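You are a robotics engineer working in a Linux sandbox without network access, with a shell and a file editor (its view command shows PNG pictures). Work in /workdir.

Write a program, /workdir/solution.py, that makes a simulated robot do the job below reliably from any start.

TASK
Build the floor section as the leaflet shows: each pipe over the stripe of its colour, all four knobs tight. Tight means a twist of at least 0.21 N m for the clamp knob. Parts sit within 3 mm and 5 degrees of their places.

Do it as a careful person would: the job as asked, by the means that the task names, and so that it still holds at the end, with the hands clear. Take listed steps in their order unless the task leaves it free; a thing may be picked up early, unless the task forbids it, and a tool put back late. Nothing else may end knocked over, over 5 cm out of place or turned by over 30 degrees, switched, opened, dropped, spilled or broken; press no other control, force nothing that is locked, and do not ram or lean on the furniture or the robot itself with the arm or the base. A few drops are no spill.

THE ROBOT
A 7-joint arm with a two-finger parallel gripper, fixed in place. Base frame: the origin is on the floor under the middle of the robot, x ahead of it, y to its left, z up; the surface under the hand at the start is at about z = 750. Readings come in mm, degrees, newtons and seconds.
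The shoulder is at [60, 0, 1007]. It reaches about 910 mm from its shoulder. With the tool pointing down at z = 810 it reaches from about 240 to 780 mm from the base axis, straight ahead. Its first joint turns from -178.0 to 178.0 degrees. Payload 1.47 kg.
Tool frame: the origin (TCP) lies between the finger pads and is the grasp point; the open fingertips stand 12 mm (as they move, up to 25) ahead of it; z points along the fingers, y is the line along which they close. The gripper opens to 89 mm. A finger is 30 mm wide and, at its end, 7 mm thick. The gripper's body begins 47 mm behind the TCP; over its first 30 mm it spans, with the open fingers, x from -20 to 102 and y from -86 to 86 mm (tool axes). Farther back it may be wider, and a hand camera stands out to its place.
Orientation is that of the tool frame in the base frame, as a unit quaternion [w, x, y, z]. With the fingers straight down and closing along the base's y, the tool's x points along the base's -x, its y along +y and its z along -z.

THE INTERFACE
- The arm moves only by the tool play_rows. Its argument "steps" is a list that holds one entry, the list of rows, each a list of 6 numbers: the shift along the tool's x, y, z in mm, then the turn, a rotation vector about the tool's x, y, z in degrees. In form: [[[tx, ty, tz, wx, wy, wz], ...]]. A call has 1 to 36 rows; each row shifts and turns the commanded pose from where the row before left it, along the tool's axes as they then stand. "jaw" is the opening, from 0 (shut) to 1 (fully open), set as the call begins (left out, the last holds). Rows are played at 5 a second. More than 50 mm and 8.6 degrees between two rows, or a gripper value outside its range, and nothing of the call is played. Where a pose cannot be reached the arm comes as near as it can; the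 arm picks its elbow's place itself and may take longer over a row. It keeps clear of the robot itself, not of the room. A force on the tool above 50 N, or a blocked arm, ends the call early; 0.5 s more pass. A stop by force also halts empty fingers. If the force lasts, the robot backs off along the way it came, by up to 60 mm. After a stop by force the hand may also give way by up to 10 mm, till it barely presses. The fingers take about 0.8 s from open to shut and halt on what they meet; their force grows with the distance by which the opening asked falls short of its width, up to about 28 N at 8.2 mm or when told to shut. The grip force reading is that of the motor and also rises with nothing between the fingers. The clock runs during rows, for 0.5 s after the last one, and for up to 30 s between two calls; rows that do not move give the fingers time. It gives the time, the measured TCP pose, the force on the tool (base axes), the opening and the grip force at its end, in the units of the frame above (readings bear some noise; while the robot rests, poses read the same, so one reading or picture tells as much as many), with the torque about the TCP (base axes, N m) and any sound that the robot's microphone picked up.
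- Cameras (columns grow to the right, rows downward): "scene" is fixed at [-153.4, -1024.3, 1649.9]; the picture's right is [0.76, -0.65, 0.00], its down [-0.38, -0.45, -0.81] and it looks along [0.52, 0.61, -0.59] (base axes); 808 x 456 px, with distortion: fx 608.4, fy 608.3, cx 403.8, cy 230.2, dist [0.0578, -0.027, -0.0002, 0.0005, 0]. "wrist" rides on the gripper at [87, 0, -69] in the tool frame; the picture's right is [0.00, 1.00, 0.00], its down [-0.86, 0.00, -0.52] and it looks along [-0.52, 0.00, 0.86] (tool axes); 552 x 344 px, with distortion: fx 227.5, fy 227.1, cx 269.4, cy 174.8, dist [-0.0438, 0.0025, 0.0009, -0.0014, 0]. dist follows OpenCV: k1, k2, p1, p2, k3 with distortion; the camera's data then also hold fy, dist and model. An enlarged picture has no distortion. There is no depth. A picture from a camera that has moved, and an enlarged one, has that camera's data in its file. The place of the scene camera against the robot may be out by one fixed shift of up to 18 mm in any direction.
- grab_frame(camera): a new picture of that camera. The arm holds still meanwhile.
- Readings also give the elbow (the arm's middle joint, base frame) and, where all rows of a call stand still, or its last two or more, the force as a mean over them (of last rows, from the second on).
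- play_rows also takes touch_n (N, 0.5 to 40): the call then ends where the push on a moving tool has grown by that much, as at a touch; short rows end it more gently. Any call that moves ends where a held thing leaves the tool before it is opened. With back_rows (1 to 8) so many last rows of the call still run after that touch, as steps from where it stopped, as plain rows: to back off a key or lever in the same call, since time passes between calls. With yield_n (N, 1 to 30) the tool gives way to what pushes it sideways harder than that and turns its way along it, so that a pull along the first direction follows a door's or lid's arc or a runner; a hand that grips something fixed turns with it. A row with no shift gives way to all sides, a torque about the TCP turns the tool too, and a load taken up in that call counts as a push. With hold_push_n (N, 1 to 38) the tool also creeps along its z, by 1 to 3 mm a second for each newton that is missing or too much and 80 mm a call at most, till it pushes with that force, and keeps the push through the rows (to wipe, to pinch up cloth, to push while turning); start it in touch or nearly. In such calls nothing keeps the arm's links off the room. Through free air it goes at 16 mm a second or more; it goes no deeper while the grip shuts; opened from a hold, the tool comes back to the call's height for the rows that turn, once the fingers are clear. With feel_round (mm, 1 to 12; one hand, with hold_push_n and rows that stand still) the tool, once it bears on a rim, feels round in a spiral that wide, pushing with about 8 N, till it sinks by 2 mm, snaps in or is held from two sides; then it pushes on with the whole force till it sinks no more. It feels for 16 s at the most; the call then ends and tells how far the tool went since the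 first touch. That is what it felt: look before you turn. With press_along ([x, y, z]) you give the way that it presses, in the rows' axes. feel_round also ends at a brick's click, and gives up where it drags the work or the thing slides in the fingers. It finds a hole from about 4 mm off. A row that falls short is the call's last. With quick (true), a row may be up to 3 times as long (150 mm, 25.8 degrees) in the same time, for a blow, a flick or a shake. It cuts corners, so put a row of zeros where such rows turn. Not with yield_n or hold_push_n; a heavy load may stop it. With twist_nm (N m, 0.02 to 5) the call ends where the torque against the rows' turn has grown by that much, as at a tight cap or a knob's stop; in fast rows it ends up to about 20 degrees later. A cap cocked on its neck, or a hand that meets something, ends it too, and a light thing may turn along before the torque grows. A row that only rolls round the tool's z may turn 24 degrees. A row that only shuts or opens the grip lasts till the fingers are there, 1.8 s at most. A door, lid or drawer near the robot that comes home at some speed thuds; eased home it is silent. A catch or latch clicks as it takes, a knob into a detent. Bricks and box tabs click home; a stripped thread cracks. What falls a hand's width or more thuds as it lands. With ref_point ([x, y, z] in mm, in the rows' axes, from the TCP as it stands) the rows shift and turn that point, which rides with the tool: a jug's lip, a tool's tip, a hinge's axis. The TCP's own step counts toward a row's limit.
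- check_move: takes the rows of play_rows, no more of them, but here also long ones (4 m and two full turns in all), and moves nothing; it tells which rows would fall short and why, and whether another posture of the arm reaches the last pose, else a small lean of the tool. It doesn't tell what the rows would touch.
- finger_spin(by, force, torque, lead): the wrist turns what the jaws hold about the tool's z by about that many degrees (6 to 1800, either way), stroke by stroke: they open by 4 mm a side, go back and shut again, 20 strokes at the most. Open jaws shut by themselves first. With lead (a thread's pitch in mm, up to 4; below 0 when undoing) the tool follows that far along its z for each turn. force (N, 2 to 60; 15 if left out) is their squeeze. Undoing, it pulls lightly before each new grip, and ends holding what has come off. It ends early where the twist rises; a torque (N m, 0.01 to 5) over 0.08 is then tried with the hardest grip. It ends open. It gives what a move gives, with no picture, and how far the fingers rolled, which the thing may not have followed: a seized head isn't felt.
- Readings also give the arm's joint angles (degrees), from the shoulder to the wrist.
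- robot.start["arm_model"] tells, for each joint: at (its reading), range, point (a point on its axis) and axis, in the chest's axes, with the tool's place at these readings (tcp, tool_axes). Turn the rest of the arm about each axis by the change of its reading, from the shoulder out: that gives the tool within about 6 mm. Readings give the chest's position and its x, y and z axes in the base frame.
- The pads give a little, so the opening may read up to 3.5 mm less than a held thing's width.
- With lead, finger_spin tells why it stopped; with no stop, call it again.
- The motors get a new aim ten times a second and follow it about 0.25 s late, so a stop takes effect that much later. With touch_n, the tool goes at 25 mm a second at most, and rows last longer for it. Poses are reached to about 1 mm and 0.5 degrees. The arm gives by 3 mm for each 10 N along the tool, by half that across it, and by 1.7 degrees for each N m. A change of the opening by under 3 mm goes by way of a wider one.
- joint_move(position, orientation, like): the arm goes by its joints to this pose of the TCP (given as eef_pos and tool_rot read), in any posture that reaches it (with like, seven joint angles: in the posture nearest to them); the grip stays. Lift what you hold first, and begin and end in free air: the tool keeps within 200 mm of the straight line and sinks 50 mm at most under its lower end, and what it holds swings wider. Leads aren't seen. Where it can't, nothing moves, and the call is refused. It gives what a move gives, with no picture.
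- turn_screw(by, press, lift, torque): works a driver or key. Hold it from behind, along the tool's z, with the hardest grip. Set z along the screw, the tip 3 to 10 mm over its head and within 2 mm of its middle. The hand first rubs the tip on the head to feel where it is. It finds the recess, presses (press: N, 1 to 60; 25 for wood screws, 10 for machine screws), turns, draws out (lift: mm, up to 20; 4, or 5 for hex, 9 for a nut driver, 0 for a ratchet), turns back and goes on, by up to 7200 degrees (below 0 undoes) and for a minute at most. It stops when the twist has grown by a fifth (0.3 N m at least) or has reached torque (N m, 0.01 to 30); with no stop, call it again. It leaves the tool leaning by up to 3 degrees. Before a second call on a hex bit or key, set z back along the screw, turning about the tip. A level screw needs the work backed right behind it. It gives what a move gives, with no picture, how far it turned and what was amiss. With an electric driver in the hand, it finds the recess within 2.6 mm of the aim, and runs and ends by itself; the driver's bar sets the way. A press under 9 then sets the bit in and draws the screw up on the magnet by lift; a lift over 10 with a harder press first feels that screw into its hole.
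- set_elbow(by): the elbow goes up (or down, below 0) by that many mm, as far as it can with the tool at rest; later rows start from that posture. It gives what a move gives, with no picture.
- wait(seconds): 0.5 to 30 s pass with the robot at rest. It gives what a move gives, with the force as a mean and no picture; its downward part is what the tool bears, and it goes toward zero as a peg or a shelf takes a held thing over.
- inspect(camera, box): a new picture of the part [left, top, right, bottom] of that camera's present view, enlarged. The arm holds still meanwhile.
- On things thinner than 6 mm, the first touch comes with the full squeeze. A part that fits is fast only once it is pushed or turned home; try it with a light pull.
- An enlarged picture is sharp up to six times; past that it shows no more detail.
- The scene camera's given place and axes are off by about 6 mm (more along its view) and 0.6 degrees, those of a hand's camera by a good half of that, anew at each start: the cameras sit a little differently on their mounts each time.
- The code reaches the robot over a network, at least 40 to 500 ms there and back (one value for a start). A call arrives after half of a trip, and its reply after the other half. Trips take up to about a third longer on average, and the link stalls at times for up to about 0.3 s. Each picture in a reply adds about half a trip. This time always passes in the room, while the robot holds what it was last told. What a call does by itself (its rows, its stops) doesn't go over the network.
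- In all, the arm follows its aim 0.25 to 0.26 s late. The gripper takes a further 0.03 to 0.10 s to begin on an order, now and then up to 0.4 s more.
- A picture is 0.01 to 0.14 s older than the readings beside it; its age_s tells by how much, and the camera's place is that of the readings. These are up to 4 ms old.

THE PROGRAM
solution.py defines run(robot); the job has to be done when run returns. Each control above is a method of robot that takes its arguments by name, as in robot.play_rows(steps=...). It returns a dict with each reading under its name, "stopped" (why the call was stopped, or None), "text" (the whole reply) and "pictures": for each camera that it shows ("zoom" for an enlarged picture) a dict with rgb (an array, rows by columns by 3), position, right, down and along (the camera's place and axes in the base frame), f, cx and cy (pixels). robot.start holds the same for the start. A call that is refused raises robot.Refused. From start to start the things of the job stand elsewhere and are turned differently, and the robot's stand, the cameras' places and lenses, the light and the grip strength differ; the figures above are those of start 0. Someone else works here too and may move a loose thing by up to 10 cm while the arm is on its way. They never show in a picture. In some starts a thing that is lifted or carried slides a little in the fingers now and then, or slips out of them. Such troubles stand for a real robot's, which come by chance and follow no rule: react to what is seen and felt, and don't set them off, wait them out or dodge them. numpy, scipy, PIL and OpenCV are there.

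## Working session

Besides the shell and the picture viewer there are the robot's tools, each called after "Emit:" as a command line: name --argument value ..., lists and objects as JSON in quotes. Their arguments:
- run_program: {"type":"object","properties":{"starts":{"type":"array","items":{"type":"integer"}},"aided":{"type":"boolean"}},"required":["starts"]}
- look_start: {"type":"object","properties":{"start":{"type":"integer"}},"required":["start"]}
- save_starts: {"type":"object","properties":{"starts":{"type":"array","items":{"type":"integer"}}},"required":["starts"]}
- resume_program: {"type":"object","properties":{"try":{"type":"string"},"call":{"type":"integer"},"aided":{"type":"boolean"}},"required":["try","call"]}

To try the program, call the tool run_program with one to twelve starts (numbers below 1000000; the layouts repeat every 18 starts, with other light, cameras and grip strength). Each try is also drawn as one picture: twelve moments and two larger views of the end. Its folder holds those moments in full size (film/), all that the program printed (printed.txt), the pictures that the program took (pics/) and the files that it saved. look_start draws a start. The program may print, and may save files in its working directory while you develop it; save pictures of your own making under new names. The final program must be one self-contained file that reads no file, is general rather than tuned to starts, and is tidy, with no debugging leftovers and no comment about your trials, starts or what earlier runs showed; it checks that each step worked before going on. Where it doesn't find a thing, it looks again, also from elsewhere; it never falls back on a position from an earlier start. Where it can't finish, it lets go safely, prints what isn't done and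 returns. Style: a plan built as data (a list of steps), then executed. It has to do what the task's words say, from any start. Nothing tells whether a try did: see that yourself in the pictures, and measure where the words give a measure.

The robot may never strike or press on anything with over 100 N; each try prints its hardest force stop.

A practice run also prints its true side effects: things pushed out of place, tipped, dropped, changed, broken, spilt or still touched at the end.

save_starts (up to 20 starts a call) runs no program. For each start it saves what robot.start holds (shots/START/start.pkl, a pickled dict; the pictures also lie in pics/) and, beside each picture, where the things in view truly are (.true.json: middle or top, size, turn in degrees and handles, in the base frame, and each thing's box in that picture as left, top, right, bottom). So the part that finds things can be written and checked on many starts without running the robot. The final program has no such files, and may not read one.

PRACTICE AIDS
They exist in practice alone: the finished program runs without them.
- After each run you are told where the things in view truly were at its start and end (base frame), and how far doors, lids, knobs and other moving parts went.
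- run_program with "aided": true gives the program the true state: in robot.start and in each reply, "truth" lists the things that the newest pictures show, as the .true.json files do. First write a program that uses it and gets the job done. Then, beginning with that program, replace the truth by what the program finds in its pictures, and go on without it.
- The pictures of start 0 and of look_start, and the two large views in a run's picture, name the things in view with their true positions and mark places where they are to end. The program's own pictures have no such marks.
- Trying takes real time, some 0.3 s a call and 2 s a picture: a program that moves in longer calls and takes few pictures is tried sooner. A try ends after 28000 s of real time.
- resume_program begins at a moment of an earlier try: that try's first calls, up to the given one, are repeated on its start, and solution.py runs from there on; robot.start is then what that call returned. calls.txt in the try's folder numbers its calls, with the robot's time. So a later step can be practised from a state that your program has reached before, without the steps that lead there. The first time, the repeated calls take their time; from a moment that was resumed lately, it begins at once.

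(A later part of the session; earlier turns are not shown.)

```bash
cd /workdir; cat src/40_scene.py
```

```text
# ----------------------------------------------------------------------------- what is known of the table

PLAY = 2.3  # how far from its place a part is accepted


class Scene:
    def __init__(self, shoulder):
        self.base = None      # the pose of the base's top face
        self.floor = TABLE
        self.table_colour = None
        self.palette = Palette()
        self.table_outline = np.zeros((0, 3))  # the lines round a convex area that is surely table
        self.leaflet = []     # boxes
        self.fixtures = []    # boxes
        self.taken = []       # boxes round spots that were seen not to be bare
        self.loose = []       # parts
        self.built = {}       # for each step that is done its part, with the pose in the base's axes
        self.refuted = []     # parts that a closer look or a grip did not bear out
        self.missed = []      # tool poses at which a grip failed
        self.column = [Box(frame(shoulder), (-68, -68, -300), (68, 68, -70)),
                       Box(frame(shoulder), (-75, -100, -70), (75, 100, 70))]

    def set_leaflet(self, pose, margin):
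        """The leaflet leans back on its stand; the pose is that of its lower edge."""
        wide = 210 + margin
        self.leaflet = [Box(pose @ frame(rotation=turn([0, 30, 0])), (-margin, -wide, 0), (60, wide, 300 + margin)),
                        Box(pose, (70, -wide, 0), (400, wide, 120)), Box(pose, (150, -wide, 0), (400, wide, 265))]

    def base_box(self):
        return Box(self.base, (-150, -95, -BASE_THICKNESS), (150, 95, 0))

    def things(self, *without):
        """All that is known to stand on the table, as pairs of a material and a box."""
        found = [("leaflet", box) for box in self.leaflet] + [("fixture", box) for box in self.fixtures]
        found += [(part.kind, part.box()) for part in self.loose if part not in without]
        return found + self.section_things()

    def section_things(self):
        if self.base is None:
            return []
        found = [("base", self.base_box())] + [(y, Box(self.base, (-100, y - 6, -1), (100, y + 6, 0.1))) for y in STRIPE_ROWS]
        found += [("stud", Box(self.base, (x - r, y - r, 0), (x + r, y + r, top)))
                  for x, y in STUDS for r, top in ((4, STUD_HEIGHT), (7, 7))]
        return found + [(part.kind, part.kind.box(self.base @ part.pose)) for part in self.built.values()]

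    def section(self):
        """Boxes round the base, its studs and what is built on it."""
        return [box for _, box in self.section_things()]

    def section_look(self):
        return Look(BASE.lines + STUD_TOPS + [line.placed(part.pose) for part in self.built.values() for line in part.kind.look.lines])

    def levels(self, kind):
        """The heights at which a part of that kind is apt to lie flat."""
        return [self.floor] + [self.base[2, 3]] * (max(kind.size) < 100)

    def level_under(self, point):
        on_base = (np.abs(apply(inverse(self.base), point)[..., :2]) < [150, 95]).all(axis=-1)
        return np.where(on_base, self.base[2, 3], self.floor)

    def boxes(self, *without):
        return [box for _, box in self.things(*without)]

    def of_kind(self, kind):
        return [part for part in self.loose if part.kind is kind]

    def placed(self, kind):
        """All known parts of that kind, loose or built, with their poses in the room."""
        return self.of_kind(kind) + [Part(kind, self.base @ part.pose) for part in self.built.values() if part.kind is kind]

    def missing(self, kind):
        return KIT[kind] - len(self.placed(kind))

    def add_missing(self, views, chart, kinds=KIT, hints=()):
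        for kind in filter(self.missing, kinds):
            self.loose += Finder(views, self).find(kind, chart, self.missing(kind), [hint.pose for hint in hints if hint.kind is kind])

    def learn(self, views):
        """Takes the table's extent and the colours of all things from what is known to stand on it."""
        stands = np.vstack([box.corners[:, :2] for box in self.boxes()[len(self.leaflet):]])
        self.table_outline = ConvexHull(stands).equations
        cells = Chart(views, (150, -900), (950, 900), step=10).cells(self.floor)
        colours, sure = np.array([view.colour(cells) for view in views]), self.on_table(cells)
        colours -= np.nanmedian(colours[:, sure], axis=(0, 1))
        alike = table_like(colours).sum(axis=0) > 0.7 * np.isfinite(colours[..., 0]).sum(axis=0)
        areas = cv2.connectedComponents(cv2.erode(alike.astype(np.uint8), np.ones((5, 5)), borderValue=0) | sure)[1]
        self.table_outline = ConvexHull(np.vstack([stands, cells[areas == areas[sure][0], :2]])).equations
        self.palette.learn(views, self)

    def review(self, views, chart, hints=()):
        """Brings what is known of the chart's area up to date with the views. The hints are parts that may be there."""
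        if chart.covers(self.base):
            self.review_base(views)
        for part in sorted(self.loose, key=lambda part: -math.prod(part.kind.size)):
            if chart.covers(part.pose):
                self.review_part(part, views)
        self.add_missing(views, chart, hints=hints)
        if chart.covers(self.base) and not any(map(self.missing, KIT)):
            self.review_built(views)
            self.add_missing(views, chart)

    def review_base(self, views):
        look, boxes = self.section_look(), self.boxes()
        still = settle(views, look, self.base, [2, 2, 0, 0, 0, 1], 1.5, screens=boxes)
        moved = locate(views, look, self.base, [12, 12, 0, 0, 0, 4], [1.5, 1.5, 1, 1, 1, 1], screens=boxes)
        fit = moved if moved.support > still.support + 0.1 else still
        if fit.support > 0.6 and fit.count > 300:
            self.base = fit.pose

    def review_part(self, part, views):
        """A part that no longer fits is sought round its place, and forgotten unless its colour is still there."""
        finder, place = Finder(views, self, part), part.pose[:3, 3]
        fit = finder.refit(part)
        if fit.count <= 40:
            return
        if fit.support > 0.75:
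            part.pose = fit.pose
            return
        self.loose.remove(part)
        reach = max(part.kind.size) / 2 + 20
        found = finder.find(part.kind, Chart(views, place[:2] - reach, place[:2] + reach, self.leaflet), 1, [fit.pose])
        if found:
            found[0].sure |= part.sure and length(found[0].pose[:3, 3] - place) < 4
        elif Evidence(views, self, part.kind).fill(views, part.pose) > 0.35:
            found = [part]
        self.loose += found

    def review_built(self, views):
        """Pipes and guards that were knocked out of place count as loose again, and so do the guards if a pipe has to be laid anew."""
        for step in [step for step in self.built if step.kind in (*PIPES, GUARD)]:
            part = self.built.pop(step, None)
            if part is None:
                continue
            fit = self.seat_fit(step, views)
            if fit.count < 100 or (fit.support > 0.45 and self.in_place(step, fit.pose, PLAY + 0.3)):
                self.built[step] = part
            elif fit.support > 0.7:
                self.loose.append(Part(step.kind, fit.pose))
            if step.kind in PIPES and step not in self.built and not self.in_notches(step, fit.pose):
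                self.loose += [Part(GUARD, self.base @ self.built.pop(guard).pose) for guard in list(self.built) if guard.kind is GUARD]

    def seat_fit(self, step, views, *without):
        swing, stride = {KNOB: (30, 4), DOWEL: (0, 1)}.get(step.kind, (3, 1))
        seat, along = self.base @ step.seat, 18 if step.kind in (*PIPES, GUARD) else 6
        return locate(views, step.kind.look.anywhere(), seat, [along, 4.5, 0, 0, 0, swing], [0.75, 0.75, 1, 1, 1, stride],
                      seat[:3, :3], self.boxes(*without), [6, 6, 0, 0, 0, swing])

    def in_place(self, step, pose, play):
        seat = self.base @ step.seat
        askew = 0 if step.kind.round else abs(wrap(yaw_of(pose) - yaw_of(seat), 180))
        return apart(pose, seat) < play and askew < 1.5 * play and abs(pose[2, 3] - seat[2, 3]) < 3 and pose[2, 2] > 0.995

    def in_notches(self, step, pose):
        """Whether the step is a pipe's, and the pose is in its seat but for a shift along it."""
        seat = self.base @ step.seat
        shift = apply(inverse(seat), pose[:3, 3])[0]
        return step.kind in PIPES and abs(shift) < 45 and self.in_place(step, shifted(pose, -shift * seat[:3, 0]), PLAY)

    def free_spots(self, part, chain, rest, room, most=8):
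        """Poses on the table near the part, turned as `rest` but for their yaw, with about so much room all round."""
        boxes = self.boxes(part) + self.taken + self.column + [Box(self.base, (-190, -115, -30), (190, 115, 0))]
        half = np.divide(part.kind.size, 2)
        outline = apply(rest, shell(-half, half, 20))
        places = [np.array([x, y, self.floor - outline[:, 2].min()]) for x in range(200, 800, 20) for y in range(-700, 700, 20)]
        places = sorted((place for place in places if 280 < chain.radius(place) < 690),
                        key=lambda place: length(place - part.pose[:3, 3]))
        yaws = [0] if part.kind.round and abs(rest[2, 2]) > 0.9 else range(0, 180, 15)
        spots = []
        for gap in (room, room * 0.7, room * 0.5):
            for place in np.array(places)[clearance(np.array(places), boxes, gap) >= gap]:
                for pose in (level(place, yaw) for yaw in yaws):
                    points = apply(pose, outline)
                    if (not any(apart(pose, spot) < 50 and abs(wrap(yaw_of(pose) - yaw_of(spot), 180)) < 40 for spot in spots)
                            and apart(pose, part.pose) > 20 and self.on_table(points).all()
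                            and clearance(points, boxes, gap).min() >= gap):
                        spots.append(pose)
                if len(spots) >= most:
                    return spots
        return spots

    def on_table(self, points, margin=0.0):
        """Which of the points are surely over the table, or within the margin of that."""
        return (points[..., :2] @ self.table_outline[:, :2].T + self.table_outline[:, 2] < margin).all(axis=-1)


# ----------------------------------------------------------------------------- planning grips and ways

TILTS = (0, 10, -10, 20, -20, 30, -30, 40, 50, 60)
RELEASE = 6  # the fingers let go by opening this much wider than the part


@dataclass
class Grip:
    pose: np.ndarray  # of the tool, in the part's axes
    roll: np.ndarray  # the turn of that pose round a pipe while it is taken
    width: float
    opening: float
    cost: float

    def on(self, part_pose):
        return part_pose @ self.roll @ self.pose


@dataclass
class Move:
    part: Part
    grip: Grip
    target: np.ndarray
    cost: float


def way_out(pose):
    """The steepest way up that keeps to the plane of the pads."""
    return unit(UP - pose[:3, 1] * pose[2, 1])


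def grips(part, scene):
    """All the ways to take hold of the part from above, as it rests."""
    kind, axes = part.kind, part.pose[:3, :3]
    rising = int(np.abs(axes[2]).argmax())
    up, height, fallen = np.eye(3)[rising] * np.sign(axes[2, rising]), kind.size[rising], axes[2, 2] < 0.7
    depth, lengthwise = (max(kind.depth, 20), kind.ends or kind.offsets) if fallen else (kind.depth, kind.offsets)
    if kind.round and rising == 2:
        sides = [(turn([0, 0, yaw])[:, 0], kind.size[0], (0,)) for yaw in range(0, 360, 15)]
    else:
        sides = [(np.eye(3)[along] * sign, kind.size[across], lengthwise if kind.size[along] == max(kind.size) else (0, 9, -9, 13, -13))
                 for along, across in itertools.permutations({0, 1, 2} - {rising}) if kind.size[across] <= 80
                 for sign in (1, -1)]
    sunk = min(depth * 0.4, height / 2) if height > 16 else height / 2  # the middle of the touch, under the top
    under = scene.level_under(part.pose[:3, 3]) + 1
    for (along, width, offsets), tilt, spare, roll in itertools.product(sides, TILTS, (14, 7), kind.rolls):
        rotation = np.c_[along, np.cross(along, up), -up] @ turn([0, tilt, 0])
        tips = np.vstack([corners(*block) for block in finger_blocks(width)[:4]])
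        for rank, offset in enumerate(offsets):
            touch = along * offset + up * (height / 2 - sunk)
            pose = frame(touch - rotation[:, 2] * (tip_length(width) - depth + sunk), rotation)
            pose = shifted(pose, up * np.clip(under - apply(part.pose @ pose, tips)[:, 2].min(), 0, 20))
            cost = max(tilt, -1.5 * tilt) / 10 + (tilt != 0) + rank + (14 - spare) / 5 + 3 * (width > 60) + abs(roll) / 12
            cost += 6 * sum(abs((part.pose @ pose)[:3, 1] @ missed[:3, 1]) > 0.9 and apart(part.pose @ pose, missed) < 15
                            for missed in scene.missed)
            yield Grip(pose, frame(rotation=turn([roll, 0, 0])), width, min(width + spare, FULL_OPENING), cost)


class Planner:
    """Finds grips, viewpoints and ways that the arm reaches and that keep clear of what is known."""

    def __init__(self, chain, scene):
        self.chain, self.scene = chain, scene
        self.load = np.zeros((0, 3))  # points on the part in the hand, in tool axes

    def raised(self, pose):
        """The pose, lifted till hand and load pass over what is under them and round about."""
        scene = self.scene
        points = apply(pose, np.vstack([self.load, HAND_CORNERS]))
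        tall = [part.box() for part in scene.loose if part.box().high[2] > scene.floor + 70]
        if scene.base is not None:
            tall.append(Box(scene.base, (-160, -95, 0), (160, 95, STUD_HEIGHT + 3)))
        needed = np.full(len(points), scene.floor + 85)
        for box in tall:
            beside = np.linalg.norm(np.maximum(np.maximum(box.low - points, points - box.high)[:, :2], 0), axis=1)
            needed = np.maximum(needed, box.high[2] + 22 - np.maximum(beside - 35, 0))
        return shifted(pose, UP * max(0.0, (needed - points[:, 2]).max()))

    def arm_is_clear(self, joints):
        elbow, wrist = self.chain.forward(joints)[1][3:5]
        return clearance(np.linspace(elbow, wrist, 8), self.scene.leaflet, 70).min() >= 70

    def strain(self, pose, opening, boxes):
        """The cost of coming down to the pose: infinite if it is out of reach or the hand would touch anything."""
        tips, rest = (apply(pose, points) for points in hand_points(opening))
        if tips[:, 2].min() < self.scene.floor - 0.5 or rest[:, 2].min() < self.scene.floor + 6:
            return math.inf
        tip_gap, gap = 6.0, 12.0
        for back, rise in ((0, 0), (20, 0), (20, 25), (20, 70)):
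            shift = way_out(pose) * back + UP * rise
            tip_gap, gap = clearance(tips + shift, boxes, tip_gap).min(), clearance(rest + shift, boxes, gap).min()
            if tip_gap < 0.5 or gap < 3.5:
                return math.inf
        joints = self.chain.solve(pose)
        if joints is None or not self.arm_is_clear(joints) or self.chain.solve(self.raised(pose), joints) is None:
            return math.inf
        return (joints[6] / 110) ** 2 + (6 - tip_gap) / 3 + (12 - gap) / 4

    def cover(self, part, without=None):
        """A part that would be lifted along with this one, or None."""
        scene = self.scene
        bars = [Part(bar.kind, scene.base @ bar.pose) for bar in scene.built.values() if bar.kind.size[0] >= 300]
        return next((other for other in scene.loose + bars if other not in (part, without) and part.lies_under(other.box())), None)

    def grip_cost(self, part, grip, boxes):
        pose = grip.on(part.pose)
        if clearance(apply(pose, hand_points(grip.width)[0]), boxes, 1).min() < 0.3:
            return math.inf
        return grip.cost + self.strain(pose, grip.opening, boxes + [part.box(-3)])

    def passable(self, move):
        """Whether there is a way for the hand with the part in it."""
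        half, grip, load = np.divide(move.part.kind.size, 2), move.grip, self.load
        self.load = apply(inverse(grip.pose), shell(-half, half, 20))
        try:
            ends = self.raised(grip.on(move.part.pose)), self.raised(move.target @ grip.pose)
            return all(self.chain.solve(end) is not None for end in ends) and self.route(*ends) is not None
        except Trouble:
            return False
        finally:
            self.load = load

    def best_move(self, part, targets, drop=0.0, straight=False, without=None):
        """The best grip that takes the part to one of the targets, or None. `straight`: the hand ends upright."""
        boxes = self.scene.boxes(part, without) + self.scene.column
        if self.cover(part, without) or not len(targets):
            return None
        best, known, targets = Move(part, None, None, math.inf), {}, np.array(targets)
        for grip in sorted(grips(part, self.scene), key=lambda grip: grip.cost):
            if grip.cost >= best.cost - 1:
                break
            ends = targets @ grip.pose + np.outer(np.eye(4)[2], np.eye(4)[3]) * drop
            fit = np.flatnonzero((-ends[:, 2, 2] > (0.999 if straight else 0.45)) & (np.abs(ends[:, 2, 1]) < 0.6))
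            cost = self.grip_cost(part, grip, boxes) if len(fit) else math.inf
            for i in fit if cost < best.cost else ():
                key = (np.round(ends[i], 2) + 0.0).tobytes()
                if key not in known:
                    known[key] = self.strain(ends[i], grip.width + RELEASE, boxes) + 4 * abs(ends[i, 2, 1])
                move = Move(part, grip, targets[i], cost + known[key])
                if move.cost < best.cost and self.passable(move):
                    best = move
        return best if best.grip else None

    def can_grip(self, part, boxes, most=math.inf):
        """Whether the boxes leave a grip on the part that costs no more than that."""
        return any(self.grip_cost(part, grip, boxes) < most for grip in grips(part, self.scene) if grip.cost < most)

    def moves_to(self, part, rest, sames, without, most):
        """Moves that leave the part turned as `rest`, after one of the turns `sames`, on a spot with plenty of room."""
        for spot in self.scene.free_spots(without or part, self.chain, rest, 100, most):
            targets = [spot @ turned([0, 0, yaw]) @ rest @ same for same in sames for yaw in range(0, 360, 90 if part.kind.round else 180)]
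            yield self.best_move(part, targets, without=without)

    def standing(self, part, without=None):
        """A move that stands the part upright on a free spot."""
        for room in (45, 100):
            spots = self.scene.free_spots(without or part, self.chain, AS_IT_IS, room)
            move = self.best_move(part, [spot @ same for spot in spots for same in part.kind.turns()], without=without)
            if move:
                return move
        return None

    def righting(self, part, without=None):
        """The same, or else a move to a rest from which the next move stands it upright."""
        kind, move = part.kind, self.standing(part, without)
        if move or not kind.stopover or part.pose[2, 2] > 0.7:
            return move
        moves = filter(None, self.moves_to(part, turned(kind.stopover), kind.turns(), without, 6))
        return next((move for move in moves if self.standing(Part(kind, move.target), without or part)), None)

    def way_round(self, part):
        """A move that rights the part, or else takes it as it lies to where that can be done."""
        if self.cover(part) or not self.can_grip(part, self.scene.boxes(part)):
            return None
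        move = self.righting(part)
        if move or part.upright():
            return move
        for aside in filter(None, self.moves_to(part, frame(rotation=flattened(part.pose)[:3, :3]), [AS_IT_IS], None, 6)):
            if self.righting(Part(part.kind, aside.target), part):
                return aside
            move = move or aside
        return move or next(filter(None, self.moves_to(part, frame(rotation=part.pose[:3, :3]), [AS_IT_IS], None, 3)), None)

    def blockers(self, part):
        """The loose part that lies on this one, or else the fewest but for which it could be gripped."""
        scene = self.scene
        if self.cover(part) in scene.loose:
            return [self.cover(part)]
        others = sorted(set(scene.loose) - {part}, key=lambda other: other.box().distance(part.box().corners).min())[:6]
        if not self.can_grip(part, scene.boxes(part, *others)):
            return []
        for other in others[::-1]:
            if self.can_grip(part, scene.boxes(part, *set(others) - {other})):
                others.remove(other)
        return others

    def freeing(self, parts):
        """A move that takes one of the parts, or else what is in their way, to a free spot; or None."""
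        waiting = list(parts)
        for part in waiting:
            move = self.way_round(part)
            if move:
                return move
            self.scene.taken.append(part.box(55))
            waiting += [other for other in self.blockers(part) if other not in waiting]
        return None

    def shifts_to_open(self, part, boxes):
        """The shifts, the shortest first, by which the part would slide to where the hand can get at it."""
        scene, points = self.scene, apply(part.pose, part.kind.points())
        tips = np.vstack([box.corners for box in boxes])

        def room(shift):
            return min(clearance(points + shift + 3 * UP, boxes).min(), part.box().distance(tips - shift - 3 * UP).min())

        ways, snug = [turn([0, 0, yaw]) @ scene.base[:3, 0] for yaw in range(0, 360, 15)], min(room(0), 0) - 1.5
        for reach in range(5, 205, 5):
            ways = [way for way in ways if room(way * reach) > snug and scene.on_table(points + way * reach).all()]
            for shift in sorted((way * reach for way in ways if reach % 40 == 0), key=room, reverse=True):
                if all(self.can_grip(Part(part.kind, shifted(part.pose, shift * share)), boxes, 15) for share in (0.75, 1)):
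                    yield shift

    def dragging(self, part):
        """A pose with the shut fingers on the part's top, and a shift that drags it into the open; or None."""
        boxes, above = self.scene.boxes(part) + self.scene.column, part.pose[:3, 3] + 200 * UP
        top = above - UP * part.box().entry(above, -UP)
        poses = [frame(top, pointing(heading, tilt)) @ frame([0, 0, -tip_length(0)])
                 for tilt in (0, 10, -10) for heading in range(0, 360, 15)]
        poses.sort(key=lambda pose: self.strain(pose, 0, boxes) + 10 * length(pose[:2, 2]))
        for shift, pose in itertools.product(itertools.islice(self.shifts_to_open(part, boxes), 8), poses[:20]):
            if all(self.strain(on, 0, boxes) < math.inf for on in [pose, *between(pose, shifted(pose, shift), 20)]):
                return pose, shift
        return None

    def air(self, pose):
        """How far hand and load are from the tall things."""
        points = apply(pose, np.vstack([self.load, hand_points(0)[0][::5], *hand_points(60)]))
        return clearance(points, self.scene.leaflet + self.scene.column).min()

    def viewpoint(self, target, distance, heading, aslant=0):
        """A pose from which the camera looks down on the target, `aslant` degrees off the vertical; or None."""
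        bearing = self.chain.bearing(target)
        options = itertools.product((heading, bearing, bearing - 50, bearing + 50), range(-24, 49, 8), (19, 8, 30), (1, 0.8))

        def cost(option):
            way, tilt, slant, share = option
            return (abs(wrap(way - heading)) / 50 + abs(slant - tilt - aslant) / 12 + abs(tilt) / 16
                    + abs(slant - 19) / 5 + 10 * (1 - share))

        for way, tilt, slant, share in sorted(options, key=cost):
            rotation = pointing(way, tilt)
            ray = rotation @ turn([0, -slant, 0])[:, 2]
            pose = self.raised(frame(target - ray * distance * share - rotation @ CAMERA, rotation))
            joints = self.chain.solve(pose) if self.air(pose) > 20 else None
            if joints is not None and abs(joints[6]) < 160 and self.arm_is_clear(joints):
                return pose
        return None

    def route(self, start, goal):
        """Rows from one raised pose to another, swinging round the robot and, if need be, drawing in on the way."""
        first, last = self.chain.polar(start), self.chain.polar(goal)
        gap = min(15, self.air(start) - 2, self.air(goal) - 2)
        ahead = self.chain.bearing(self.scene.leaflet[0].pose[:3, 3]) if self.scene.leaflet else 0
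        rings = (0, 999), (0, 660), (300, 560), (340, 460), (340, 380)
        for lean, aside, (inner, outer) in itertools.product((1, 0), (0, 8, 16), rings):
            wide = [end + np.eye(6)[1] * aside * np.sign(end[1] - ahead) * (end[0] > outer) for end in (first, last)]
            drawn_in = [np.r_[np.clip(end[0], inner, outer), end[1:4], lean * end[4:]] for end in wide]
            stops = [first, wide[0], *drawn_in, wide[1], last]
            path, joints = [start], None
            for a, b in zip(stops, stops[1:]):
                change = b - a
                way = length([change[0], math.radians(change[1]) * max(a[0], b[0]), change[2]])
                count = math.ceil(max(way / 44, (abs(change[1] + change[3]) + length(change[4:])) / 7.5) - 1e-6)
                for i in range(1, count + 1):
                    path += between(path[-1], self.raised(self.chain.from_polar(a + change * i / count)), 49, 8.4)
            for pose in path[1:-1]:
                joints = self.chain.solve(pose, joints)
                if joints is None or self.air(pose) < gap or not self.arm_is_clear(joints):
                    break
            else:
                return path[1:]
        raise Trouble("there is no clear way for the hand")
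```

```bash
cd /workdir; cat src/50_rig.py; cat exp/log.py exp/drop.py exp/push.py
```

```text
# ----------------------------------------------------------------------------- moving and looking

class Rig:
    """The arm with its camera and with what it holds."""

    def __init__(self, robot):
        self.robot, self.arm = robot, Arm(robot)
        self.scene = Scene(self.arm.chain.shoulder)
        self.planner = Planner(self.arm.chain, self.scene)
        picture = robot.start["pictures"]["wrist"]
        self.frame_size = np.array(picture["rgb"].shape[1::-1])
        self.mount_error = np.zeros(6)
        self.mount = frame(CAMERA, self.arm.pose[:3, :3].T @ camera_axes(picture))
        self.focal, self.centre = picture["f"], np.array([picture["cx"], picture["cy"]])
        self.held = None  # a part, with its pose in the tool's axes

    def hold(self, part):
        self.held = part
        half = np.divide(part.kind.size, 2) if part else None
        self.planner.load = apply(part.pose, shell(-half, half, 20)) if part else np.zeros((0, 3))

    def free_move(self, rows, opening=None):
        if rows and not self.arm.play(rows, opening):
            raise Trouble(self.arm.stopped)
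        if self.held and self.arm.opening < 3:
            raise Trouble("the fingers are empty")

    def rise(self):
        """Straight up to where the hand may travel."""
        arm = self.arm
        if self.planner.raised(arm.aim)[2, 3] > arm.aim[2, 3] + 1:
            way = UP if self.held else way_out(arm.aim)
            loose, clear = shifted(arm.aim, way * 6), shifted(arm.aim, way * 20)
            self.free_move(between(arm.aim, loose, 3) + [clear] + between(clear, self.planner.raised(clear), 30))
        if not arm.aim_known or abs(arm.joints[2]) > 25:
            arm.jump(arm.aim)

    def travel(self, goal, opening=None):
        """To the raised pose above the goal, where the hand comes to rest."""
        self.rise()
        goal = self.planner.raised(goal)
        self.free_move(self.planner.route(self.arm.aim, goal) + [goal] * 2, opening)

    def lower(self, goal, guarded, force=4.0):
        """Down to the goal, feeling for a touch over the last `guarded` mm. Tells how far above it a touch came, or 0."""
        arm = self.arm
        gate = shifted(goal, way_out(goal) * np.clip(arm.aim[2, 3] - goal[2, 3], 0, min(guarded, 20)))
        above = frame([*gate[:2, 3], min(arm.aim[2, 3], goal[2, 3] + guarded)], goal[:3, :3])
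        if arm.aim[2, 3] > above[2, 3] + 1:
            self.free_move(between(arm.aim, above, 25))
        rows = [pose for a, b in ((arm.aim, above), (above, gate), (gate, goal)) for pose in between(a, b, 4, 1)]
        if not arm.play(rows, touch_n=force) and "force on the tool" not in arm.stopped:
            raise Trouble(arm.stopped)
        return arm.pose[2, 3] - goal[2, 3] if arm.stopped else 0.0

    def press(self, z, force):
        """Straight down to the height z or to a touch, slowly at first."""
        arm = self.arm
        end = frame([*arm.aim[:2, 3], z], arm.aim[:3, :3])
        slow = shifted(arm.aim, -UP * min(7.5, arm.aim[2, 3] - z))
        if not arm.play(between(arm.aim, slow, 1.5) + between(slow, end, 3), touch_n=force) and "force on the tool" not in arm.stopped:
            raise Trouble(arm.stopped)

    def shoot(self, points, bare=True):
        """An enlarged picture of the points; with `bare`, the fingers and their load are blanked out."""
        seen = apply(inverse(self.arm.pose @ self.mount), points)
        spots = np.clip(seen[:, :2] / np.maximum(seen[:, 2:], 1) * self.focal + self.centre, 0, self.frame_size)
        low, high = spots.min(axis=0) - 4, spots.max(axis=0) + 4
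        size = self.frame_size * np.clip(((high - low) / self.frame_size).max(), 1 / 6, 1)
        corner = np.clip((low + high - size) / 2, 0, self.frame_size - size)
        reply = self.robot.inspect(camera="wrist", box=[int(value) for value in (*corner, *(corner + size))])
        picture = reply["pictures"]["zoom"]
        tool = frame(self.arm.pose[:3, 3], camera_axes(picture) @ self.mount[:3, :3].T)
        view = View(dict(picture, position=apply(tool, CAMERA)), self.mount_error)  # in the frame of the arm's readings
        view.tool = tool
        if bare:
            for low, high in finger_blocks(self.arm.opening):
                view.blank(apply(view.tool, corners(np.subtract(low, 1.5), np.add(high, 1.5))))
            if self.held:
                view.blank(apply(view.tool, self.held.box(3).corners))
        return view

    def look(self, points, distance, heading=None, aslant=0):
        """Goes where the camera sees the points from that distance and takes a picture; None if it can't."""
        middle = (points.min(axis=0) + points.max(axis=0)) / 2
        heading = self.arm.chain.bearing(middle) if heading is None else heading
        pose = self.planner.viewpoint(middle, distance, heading, aslant)
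        if pose is None:
            return None
        self.travel(pose)
        return self.shoot(points)

    def look_over(self, place, distance, headings, aslant=0):
        """Wide views round a place, from these sides."""
        views, patch = [], ring(distance * 0.44, np.clip(place[2], self.scene.floor + 15, self.scene.floor + 60), place[:2])
        for heading in headings:
            try:
                views.append(self.look(patch, distance, heading, aslant))
            except Trouble as trouble:
                print(f"a view is left out: {trouble}")
        return [view for view in views if view]

    def look_round(self, place, distance):
        """Views of a place from straight above and from four sides."""
        bearing, side = self.arm.chain.bearing(place), 1 if self.arm.chain.polar(self.arm.aim)[3] < 0 else -1
        views = self.look_over(place, distance, bearing - side * np.array([140, 55]), 22)
        views += self.look_over(place, distance, [bearing])
        return views + self.look_over(place, distance, bearing + side * np.array([55, 140]), 22)


# ----------------------------------------------------------------------------- the survey

def viewing_distance(kind):
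    return max(200, 1.2 * kind.size[0] + 20)


def calibrate(views, base):
    """The error of the camera's mount and the pose of the base that fit all the views which show the base."""
    fits = [(view, locate([view], BASE, base, [14, 14, 0, 0, 0, 2], [1.5, 1.5, 1, 1, 1, 1], freedom=[9, 9, 9, 0, 0, 3]))
            for view in views]
    fits = [(view, fit.pose) for view, fit in fits if fit.count > 150 and fit.support > 0.7]
    if len(fits) < 3:
        raise Trouble("too few views show the base")
    error = np.zeros(6)

    def errors(values, traces):
        for view in views:
            view.correct(values[:6])
        pose = nudged(base, np.r_[values[6:8], 0, 0, 0, values[8]])
        return np.concatenate([misfit(view, pose, traced) + values[9] for (view, _), traced in zip(fits, traces)]
                              + [values[:3] / 3, values[3:6] / 0.35])

    for reach in (1.5, 1, 1):
        traces = [trace(view, BASE, pose, reach) for view, pose in fits]
        values = least_squares(errors, np.r_[error, np.zeros(4)], args=(traces,), loss="soft_l1", f_scale=0.5).x
        if np.median(np.abs(errors(values, traces))) > 0.5:
            raise Trouble("the views of the base do not agree")
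        error, base = values[:6], nudged(base, np.r_[values[6:8], 0, 0, 0, values[8]])
        fits = [(view, base) for view, _ in fits]
    return error, base


class Surveyor:
    """Finds the base, the leaflet and the loose parts."""

    def __init__(self, rig):
        self.rig, self.scene = rig, rig.scene
        self.rounds = 0

    def begin(self):
        rig, arm, scene = self.rig, self.rig.arm, self.scene
        rig.free_move(between(arm.aim, frame([*arm.aim[:2, 3], TABLE + 350], arm.aim[:3, :3]), 45))
        arm.jump(frame([400, 20, TABLE + 365], pointing(0, 12)))
        views = [self.find_base()]
        self.find_leaflet()
        views += rig.look_over(scene.base[:3, 3] - 11 * UP, 260, arm.chain.bearing(scene.base[:3, 3]) + np.array([115, -115, 0]))
        self.feel_base()
        self.calibrate_camera(views)
        views += self.table_views()
        self.calibrate_camera(views)
        self.take_stock(views)

    def find_base(self):
        top = TABLE + BASE_THICKNESS
        for place in np.array([(470, 20, top), (470, 200, top), (470, -200, top), (580, 0, top), (360, 0, top)]):
            for view in self.rig.look_over(place, 430, [0]):
                fits = [locate([view], STRIPES, pose, [5, 5, 0, 0, 0, 2], [1] * 6, freedom=[9, 9, 9, 0, 0, 3])
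                        for pose in Chart([view], place[:2] - 260, place[:2] + 260).matches(STRIPES, top, 360, 5)]
                best = max(fits, key=lambda fit: fit.support * (fit.count > 220), default=None)
                if best and best.support > 0.7:
                    self.scene.base = level([*best.pose[:2, 3], top], yaw_of(best.pose))
                    return view
        raise Trouble("the base is not to be seen")

    def find_leaflet(self):
        """The leaflet stands behind the base; till it is seen, that whole strip is kept clear of."""
        scene = self.scene
        guess = level([scene.base[0, 3] + 150, scene.base[1, 3], TABLE])
        scene.set_leaflet(shifted(guess, [20, 0, 0]), 60)
        for distance in (400, 470):
            view = self.rig.look(apply(guess, LEAFLET.bodies[0] * [1, 1.4, 1]), distance, 0)
            fit = view and locate([view], LEAFLET, guess, [70, 110, 0, 0, 0, 16], [6, 6, 1, 1, 1, 2],
                                  freedom=[30, 30, 8, 0, 3, 10])
            if fit and fit.support > 0.35:
                scene.set_leaflet(level([*fit.pose[:2, 3], TABLE], yaw_of(fit.pose)), 6)
                return

    def feel_base(self):
        """Finds the height of the base, and so that of the table, by a touch."""
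        rig, scene = self.rig, self.scene
        bearing = rig.arm.chain.bearing(scene.base[:3, 3])
        touch = frame(scene.base[:3, 3] + UP * (tip_length(0) - 12), pointing(bearing + wrap(yaw_of(scene.base) - bearing, 90)))
        rig.travel(touch, 0)
        if not rig.lower(touch, 26, 3):
            raise Trouble("the base is not felt where it is seen")
        scene.base[2, 3] = rig.arm.pose[2, 3] - tip_length(0)
        scene.floor = scene.base[2, 3] - BASE_THICKNESS

    def calibrate_camera(self, views):
        self.rig.mount_error, self.scene.base = calibrate(views, self.scene.base)

    def table_views(self):
        """Looks over the whole table within reach, each time from somewhat different places."""
        scene, chain, middle = self.scene, self.rig.arm.chain, self.scene.base[1, 3]
        share, farther = [(0, 0), (0.5, 60), (-0.3, -50)][self.rounds % 3]
        self.rounds += 1
        views = []
        for radius, reach, count, heading in ((680, -54, 8, 0), (460, 62, 7, 0), (250, -60, 5, 100)):
            for bearing in np.linspace(reach, -reach, count) + share * 2 * reach / count + middle / 12:
                place = chain.from_polar([radius + farther, bearing, scene.floor, 0, 0, 0])[:3, 3]
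                if clearance(place[None], scene.leaflet)[0] > 20:
                    views += self.rig.look_over(place, 340, [bearing + heading])
        return views

    def table_chart(self, views, screens):
        middle = self.scene.base[1, 3]
        return Chart(views, (150, middle - 660), (880, middle + 680), screens)

    def take_stock(self, views):
        scene = self.scene
        chart = self.table_chart(views, scene.leaflet)
        colours = np.concatenate([view.colour(chart.cells(scene.floor)[::5, ::5]).reshape(-1, 3) for view in views])
        scene.table_colour = np.nanmedian(colours - colours.mean(axis=1, keepdims=True), axis=0)
        scene.add_missing(views, chart, PIPES)
        for blocks, lines in FIXTURES:
            scene.fixtures += Finder(views, scene).fixture(blocks, lines, self.table_chart(views, scene.boxes()))
        scene.add_missing(views, chart)
        scene.loose = [part for part in scene.loose if part.sure]
        scene.learn(views)
        scene.add_missing(views, chart)
        self.confirm()
        scene.learn(views)

    def look_again(self, place, distance, *hints):
        views = self.rig.look_round(place, distance)
        self.scene.review(views, Chart(views, place[:2] - 0.75 * distance, place[:2] + 0.75 * distance, self.scene.leaflet), hints)

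    def confirm(self):
        """Finds anew, from closer by, the parts that have fallen over or were not seen clearly."""
        scene = self.scene
        for _ in range(6):
            part = next((part for part in scene.loose if not part.sure), None)
            if part is None:
                return
            scene.loose.remove(part)
            self.look_again(part.pose[:3, 3], min(viewing_distance(part.kind) + 20, 350), part)
            found = [other for other in scene.of_kind(part.kind) if apart(other.pose, part.pose) < 60]
            for other in found:
                other.sure = True
            scene.refuted += [] if found else [part]

    def search(self, place, distance=330):
        """Looks at all that lies round a place."""
        self.look_again(place, distance)
        self.confirm()

    def hunt(self, kind):
        """Looks for a part of that kind round the base and then all over the table."""
        scene = self.scene
        rows, columns, distance = [([-110, 110], [-80, 80], 230), ([-90, 90], [0], 280), ([-175, 0, 175], [0], 240)][self.rounds % 3]
        for x, y in itertools.product(rows, columns):
            self.search(apply(scene.base, [x, y, 0]), distance)
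            if scene.of_kind(kind):
                return
        views = self.table_views()
        scene.review(views, self.table_chart(views, scene.leaflet))
        self.confirm()

    def track_base(self):
        """Fits the base anew as seen from here. If it isn't where it was, it is sought round about (then False)."""
        scene = self.scene
        look, view = scene.section_look(), self.rig.shoot(scene.base_box().corners)
        fit = locate([view], look, scene.base, [4, 4, 0, 0, 0, 2], [1, 1, 1, 1, 1, 0.5], screens=scene.boxes())
        if fit.support < 0.45 or fit.count < 40:
            views = self.rig.look_over(scene.base[:3, 3], 400, [-70, 70])
            for spans, steps in (([120, 120, 0, 0, 0, 36], [5, 5, 1, 1, 1, 2]), ([4, 4, 0, 0, 0, 2], [1, 1, 1, 1, 1, 0.5])):
                fit = locate(views, look, scene.base, spans, steps, screens=scene.section())
                former, scene.base = scene.base, fit.pose
            if fit.support < 0.45:
                scene.base = former
                raise Trouble("the base is not to be made out")
            return False
        scene.base = fit.pose
        return True

# ---- development logging
import re, time as _time, pickle as _pickle
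np.set_printoptions(suppress=True,linewidth=200,precision=1)
_STD=('clock','eef_pos','tool_rot','force','moment','opening','grasp_force','joint angles','elbow','chest position','chest axes',"joints allow a turn about the tool's z of",'mean force')
class _Spy:
    def __init__(s,robot): s.r=robot; s.start=robot.start; s.Refused=robot.Refused; s.n=0; s.pic=0; s.clock=0; s.truth=None; s.f=open('log.txt','w'); s.b=None; s.state={}
    def __getattr__(s,name):
        def call(**k):
            s.n+=1
            try: r=getattr(s.r,name)(**k)
            except s.Refused as e:
                s.say(f'REFUSED {name} {e}'); raise
            s.clock=r.get('clock',s.clock)
            if name=='inspect':
                s.pic+=1; s.truth=r.get('truth'); b=s.b; sc=b.scene
                P=lambda ps:[(p.kind.name,p.pose.copy()) for p in ps]
                s.state[s.n]=dict(eef=b.arm.pose[:3,3].copy(),op=b.arm.opening,mount=b.rig.mount,err=b.rig.mount_error,base=None if sc.base is None else sc.base.copy(),floor=sc.floor,colour=sc.table_colour,
                    leaflet=[(x.pose,x.half) for x in sc.leaflet],loose=P(sc.loose),built=P(sc.built.values()),fixtures=[(x.pose,x.half) for x in sc.fixtures],taken=[(x.pose,x.half) for x in sc.taken],missed=list(sc.missed),outline=sc.table_outline,held=P([b.rig.held] if b.rig.held else []),truth=s.truth)
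                _pickle.dump(s.state,open('state.pkl','wb'))
            else:
                extra=[l.replace("the force on the tool changed by as much as was asked; the commanded pose now lies on the row's line, as far along as the tool got",'TOUCH') for l in r['text'].split('\n') if l.split(':')[0] not in _STD and 'stops so far' not in l and not l.startswith('truth')]
                o={a:b for a,b in k.items() if a not in('steps','position','orientation','like')}
                s.f.write(f"   #{s.n} t{s.clock:.0f} {name} {len(k['steps'][0]) if 'steps' in k else ''} {o} {r['eef_pos']} F{r['force']} op{r['opening']} g{r['grasp_force']} {str(extra or '')[:400]}\n"); s.f.flush()
            return r
        return call
    def say(s,t): s.f.write(f'#{s.n} t{s.clock:.0f} {t}\n'); s.f.flush()
_spy=None
def _tw(T): return np.r_[T[:3,3],turn_of(T[:3,:3])]
def _wrap(cls,name,fmt,always=False):
    old=getattr(cls,name)
    def new(self,*a,**k):
        before=_spy.b and _spy.b.rig.held; r=None; ok=False
        if always: self.debug=None
        try:
            r=old(self,*a,**k); ok=True
            return r
        finally:
            if ok or (always and self.debug):
                _spy.before=before
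                try: _spy.say(f'{name} '+fmt(self,r,*a,**k))
                except Exception as e: _spy.say(f'{name} logfail {e!r}')
    setattr(cls,name,new)
_print=print
def print(*a):
    import sys,traceback
    e=sys.exc_info()[1]
    if e is not None and not isinstance(e,(Trouble,_spy.Refused)): _spy.say('CRASH '+traceback.format_exc()); a=('CRASH',str(e)[:60])
    _spy.say('PRINT '+' '.join(map(str,a)))
    if not str(a[0]).endswith(': done'): _print(f'#{_spy.n} t{_spy.clock:.0f}',*a)
def _parts(ps): return ' | '.join(f'{p.kind.name} {p.pose[:3,3]} y{yaw_of(p.pose):.0f} t{math.degrees(math.acos(np.clip(p.pose[2,2],-1,1))):.0f} {p.fit.support if hasattr(p,"fit") else -1:.2f}'+_true(p.kind,p.pose) for p in ps)
_rev=Scene.review
def _review(s,views,chart,*a):
    before=list(s.loose); built=set(s.built); t=_time.process_time(); _rev(s,views,chart,*a)
    _spy.say(f'review {len(views)} views at {np.add(chart.low,chart.high)/2} r{(chart.high[0]-chart.low[0])/2:.0f} {_time.process_time()-t:.0f}s GONE {[(p.kind.name,p.pose[:3,3].round().tolist()) for p in before if p not in s.loose]} UNBUILT {[x.name for x in built-set(s.built)]} NEW {_parts([p for p in s.loose if p not in before])} MISSING {[k.name for k in KIT if s.missing(k)]}')
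Scene.review=_review
def _true(kind,P):
    T=[t for t in _spy.truth or [] if t['name'].endswith(kind.name)]
    if not T: return ''
    t=min(T,key=lambda t:length(P[:3,3]-t['centre'])); return f" TRUE-est {t['centre']-P[:3,3]} tilt {t['tilt']}"
def _hold(s,r,*a):
    still,slid,moved=s.debug; H=_spy.before.pose; T=s.arm.pose
    f=lambda F:f'{F.support:.2f} {(inverse(T)@F.pose)[:3,3]-H[:3,3]} r{turn_of((inverse(T)@F.pose)[:3,:3]@H[:3,:3].T)[1]:.1f}'
    return f'{_spy.before.kind.name} still {f(still)} slid {f(slid)} {"MOVED" if moved else ""}'+_true(_spy.before.kind,T@H)
_wrap(Surveyor,'take_stock',lambda s,r,v:f'fixtures {len(s.scene.fixtures)} '+re.sub(' TRUE[^|]*',' ',_parts(s.scene.loose)))
_wrap(Builder,'aim_at',lambda s,r,m:f'{m.part.kind.name} sup {s.debug.support:.2f} n {s.debug.count}',True)
_wrap(Scene,'seat_fit',lambda s,r,st,v,*a:f'{st.name} views {len(v)} sup {r.support:.2f} n {r.count} d {_tw(inverse(s.base@st.seat)@r.pose)[[0,1,5]]}')
_sd=Builder.set_down
def _s2(s,spot): _spy.say(f'set_down at {_tw(spot)} tool {s.arm.chain.polar(spot@inverse(s.rig.held.pose))}'); _sd(s,spot)
Builder.set_down=_s2
_wrap(Surveyor,'calibrate_camera',lambda s,r,o:f'{s.rig.mount_error.round(2).tolist()} base {_tw(s.scene.base)}')
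_wrap(Surveyor,'track_base',lambda s,r,*a,**k:f'{r} {np.r_[s.scene.base[:2,3],yaw_of(s.scene.base)].round(2).tolist()}')
_wrap(Builder,'take',lambda s,r,m:f'{m.part.kind.name} at {_tw(m.part.pose)} cost {m.cost:.1f} held {_tw(s.rig.held.pose)}'+_true(m.part.kind,m.part.pose))
_wrap(Builder,'check_hold',_hold,True)
_wrap(Arm,'home_in',lambda s,r,g:f'{_tw(inverse(g)@s.pose).round(2).tolist()} aim {_tw(inverse(g)@s.aim)}')
_peck=Builder.peck
def _p(s,g,k):
    if k is DOWEL: _spy.say(f'mark {s.debug[0].support:.2f} n {s.debug[0].count} {(s.debug[0].pose-s.debug[1])[:2,3]}')
    return _peck(s,g,k)
Builder.peck=_p
Builder.note=lambda s,t:_spy.say(t)
_init=Builder.__init__
def _i(s,r): _init(s,r); _spy.b=s; s.failures=(Exception,)
Builder.__init__=_i
_run=run
def run(robot):
    global _spy
    _spy=_Spy(robot); t=_time.process_time()
    _run(_spy)
    _print('calls',_spy.n,'pics',_spy.pic,'clock',_spy.clock,'cpu',round(_time.process_time()-t))

# ---- practice harness: lets go of a part at a random row of its carry
import random as _random
_drop={'plan':{},'left':None,'rng':None}
_play=Arm.play
def _dplay(s,poses,opening=None,**o):
    b=_spy.b
    if b and b.rig.held and _drop['left'] is not None and not o and opening is None:
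        if _drop['left']<len(poses):
            k=_drop['left']; _drop['left']=None; r=_drop['rng']
            if k>0 and not _play(s,poses[:k]): return False
            here=s.aim; low=apply(here,b.planner.load)[:,2].min()-b.scene.floor
            amount=min(1,low/80)*(3 if max(b.rig.held.kind.size)>100 else 12)
            _play(s,between(here,here@frame(rotation=turn([r.uniform(-12,12)*min(1,low/80),r.uniform(-amount,amount),0])),9))
            _play(s,[s.aim]*4,min(89,s.opening+r.choice([3.2,5,12])))
            _play(s,between(s.aim,shifted(here,UP*25),12)+[shifted(here,UP*25)]*2,0)
            s.lately=shifted(here,[r.gauss(0,35),r.gauss(0,35),0])
            _spy.say(f'DROPPED {b.rig.held.kind.name} from {(here@b.rig.held.pose)[:3,3]}')
            s.stopped='harness: the held thing left the tool'
            return False
        _drop['left']-=len(poses)
    return _play(s,poses,opening,**o)
Arm.play=_dplay
_take=Builder.take
def _dtake(s,move):
    if _drop['rng'] is None: _drop['rng']=_random.Random(str(s.rig.robot.start['eef_pos'])+str(s.rig.focal)+_SEED)
    _drop['left']=None; r=_drop['rng']; step=_drop.get('step')
    if step and step.name not in _drop['plan'] and move.part.kind is step.kind:
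        _drop['plan'][step.name]=1
        if r.random()<_CHANCE(step):
            try: n=len(s.planner.route(s.planner.raised(move.grip.on(move.part.pose)),s.planner.raised(move.target@move.grip.pose)))
            except Trouble: n=6
            _drop['left']=r.randint(4,7+n)
    _take(s,move)
Builder.take=_dtake
_fit=Builder.fit
def _dfit(s,step):
    _drop['step']=step
    try: return _fit(s,step)
    finally: _drop['left']=None
Builder.fit=_dfit
_exec=Builder.execute
def _dexec(s,plan):
    for _ in range(_SKIP+1):
        _exec(s,plan)
        if not s.undone(plan): break
        print('SKIPPED',s.undone(plan)[0].name); s.passed.add(s.undone(plan)[0])
Builder.execute=_dexec

_tighten=Builder.tighten
def _t(s,step):
    if 'pushed' not in _drop:
        _drop['pushed']=1; r=_drop['rng']
        if r.random()<.6:
            real=r.choice([x for x in s.scene.built if x.kind in PIPES]); d=r.choice([-7,7])
            fake=Step('fit',real.name,real.kind,shifted(real.seat,[d,0,0])); part=Part(real.kind,s.scene.base@real.seat)
            built=s.scene.built.pop(real); s.scene.loose.append(part); s.check_seat=lambda st:None; _spy.say(f'DROPPED (pushed) {real.name} by {d}')
            try: s.push_home(fake,part)
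            finally:
                del s.check_seat; s.scene.built[real]=built
                if part in s.scene.loose: s.scene.loose.remove(part)
            s.rig.rise()
    return _tighten(s,step)
Builder.tighten=_t
```

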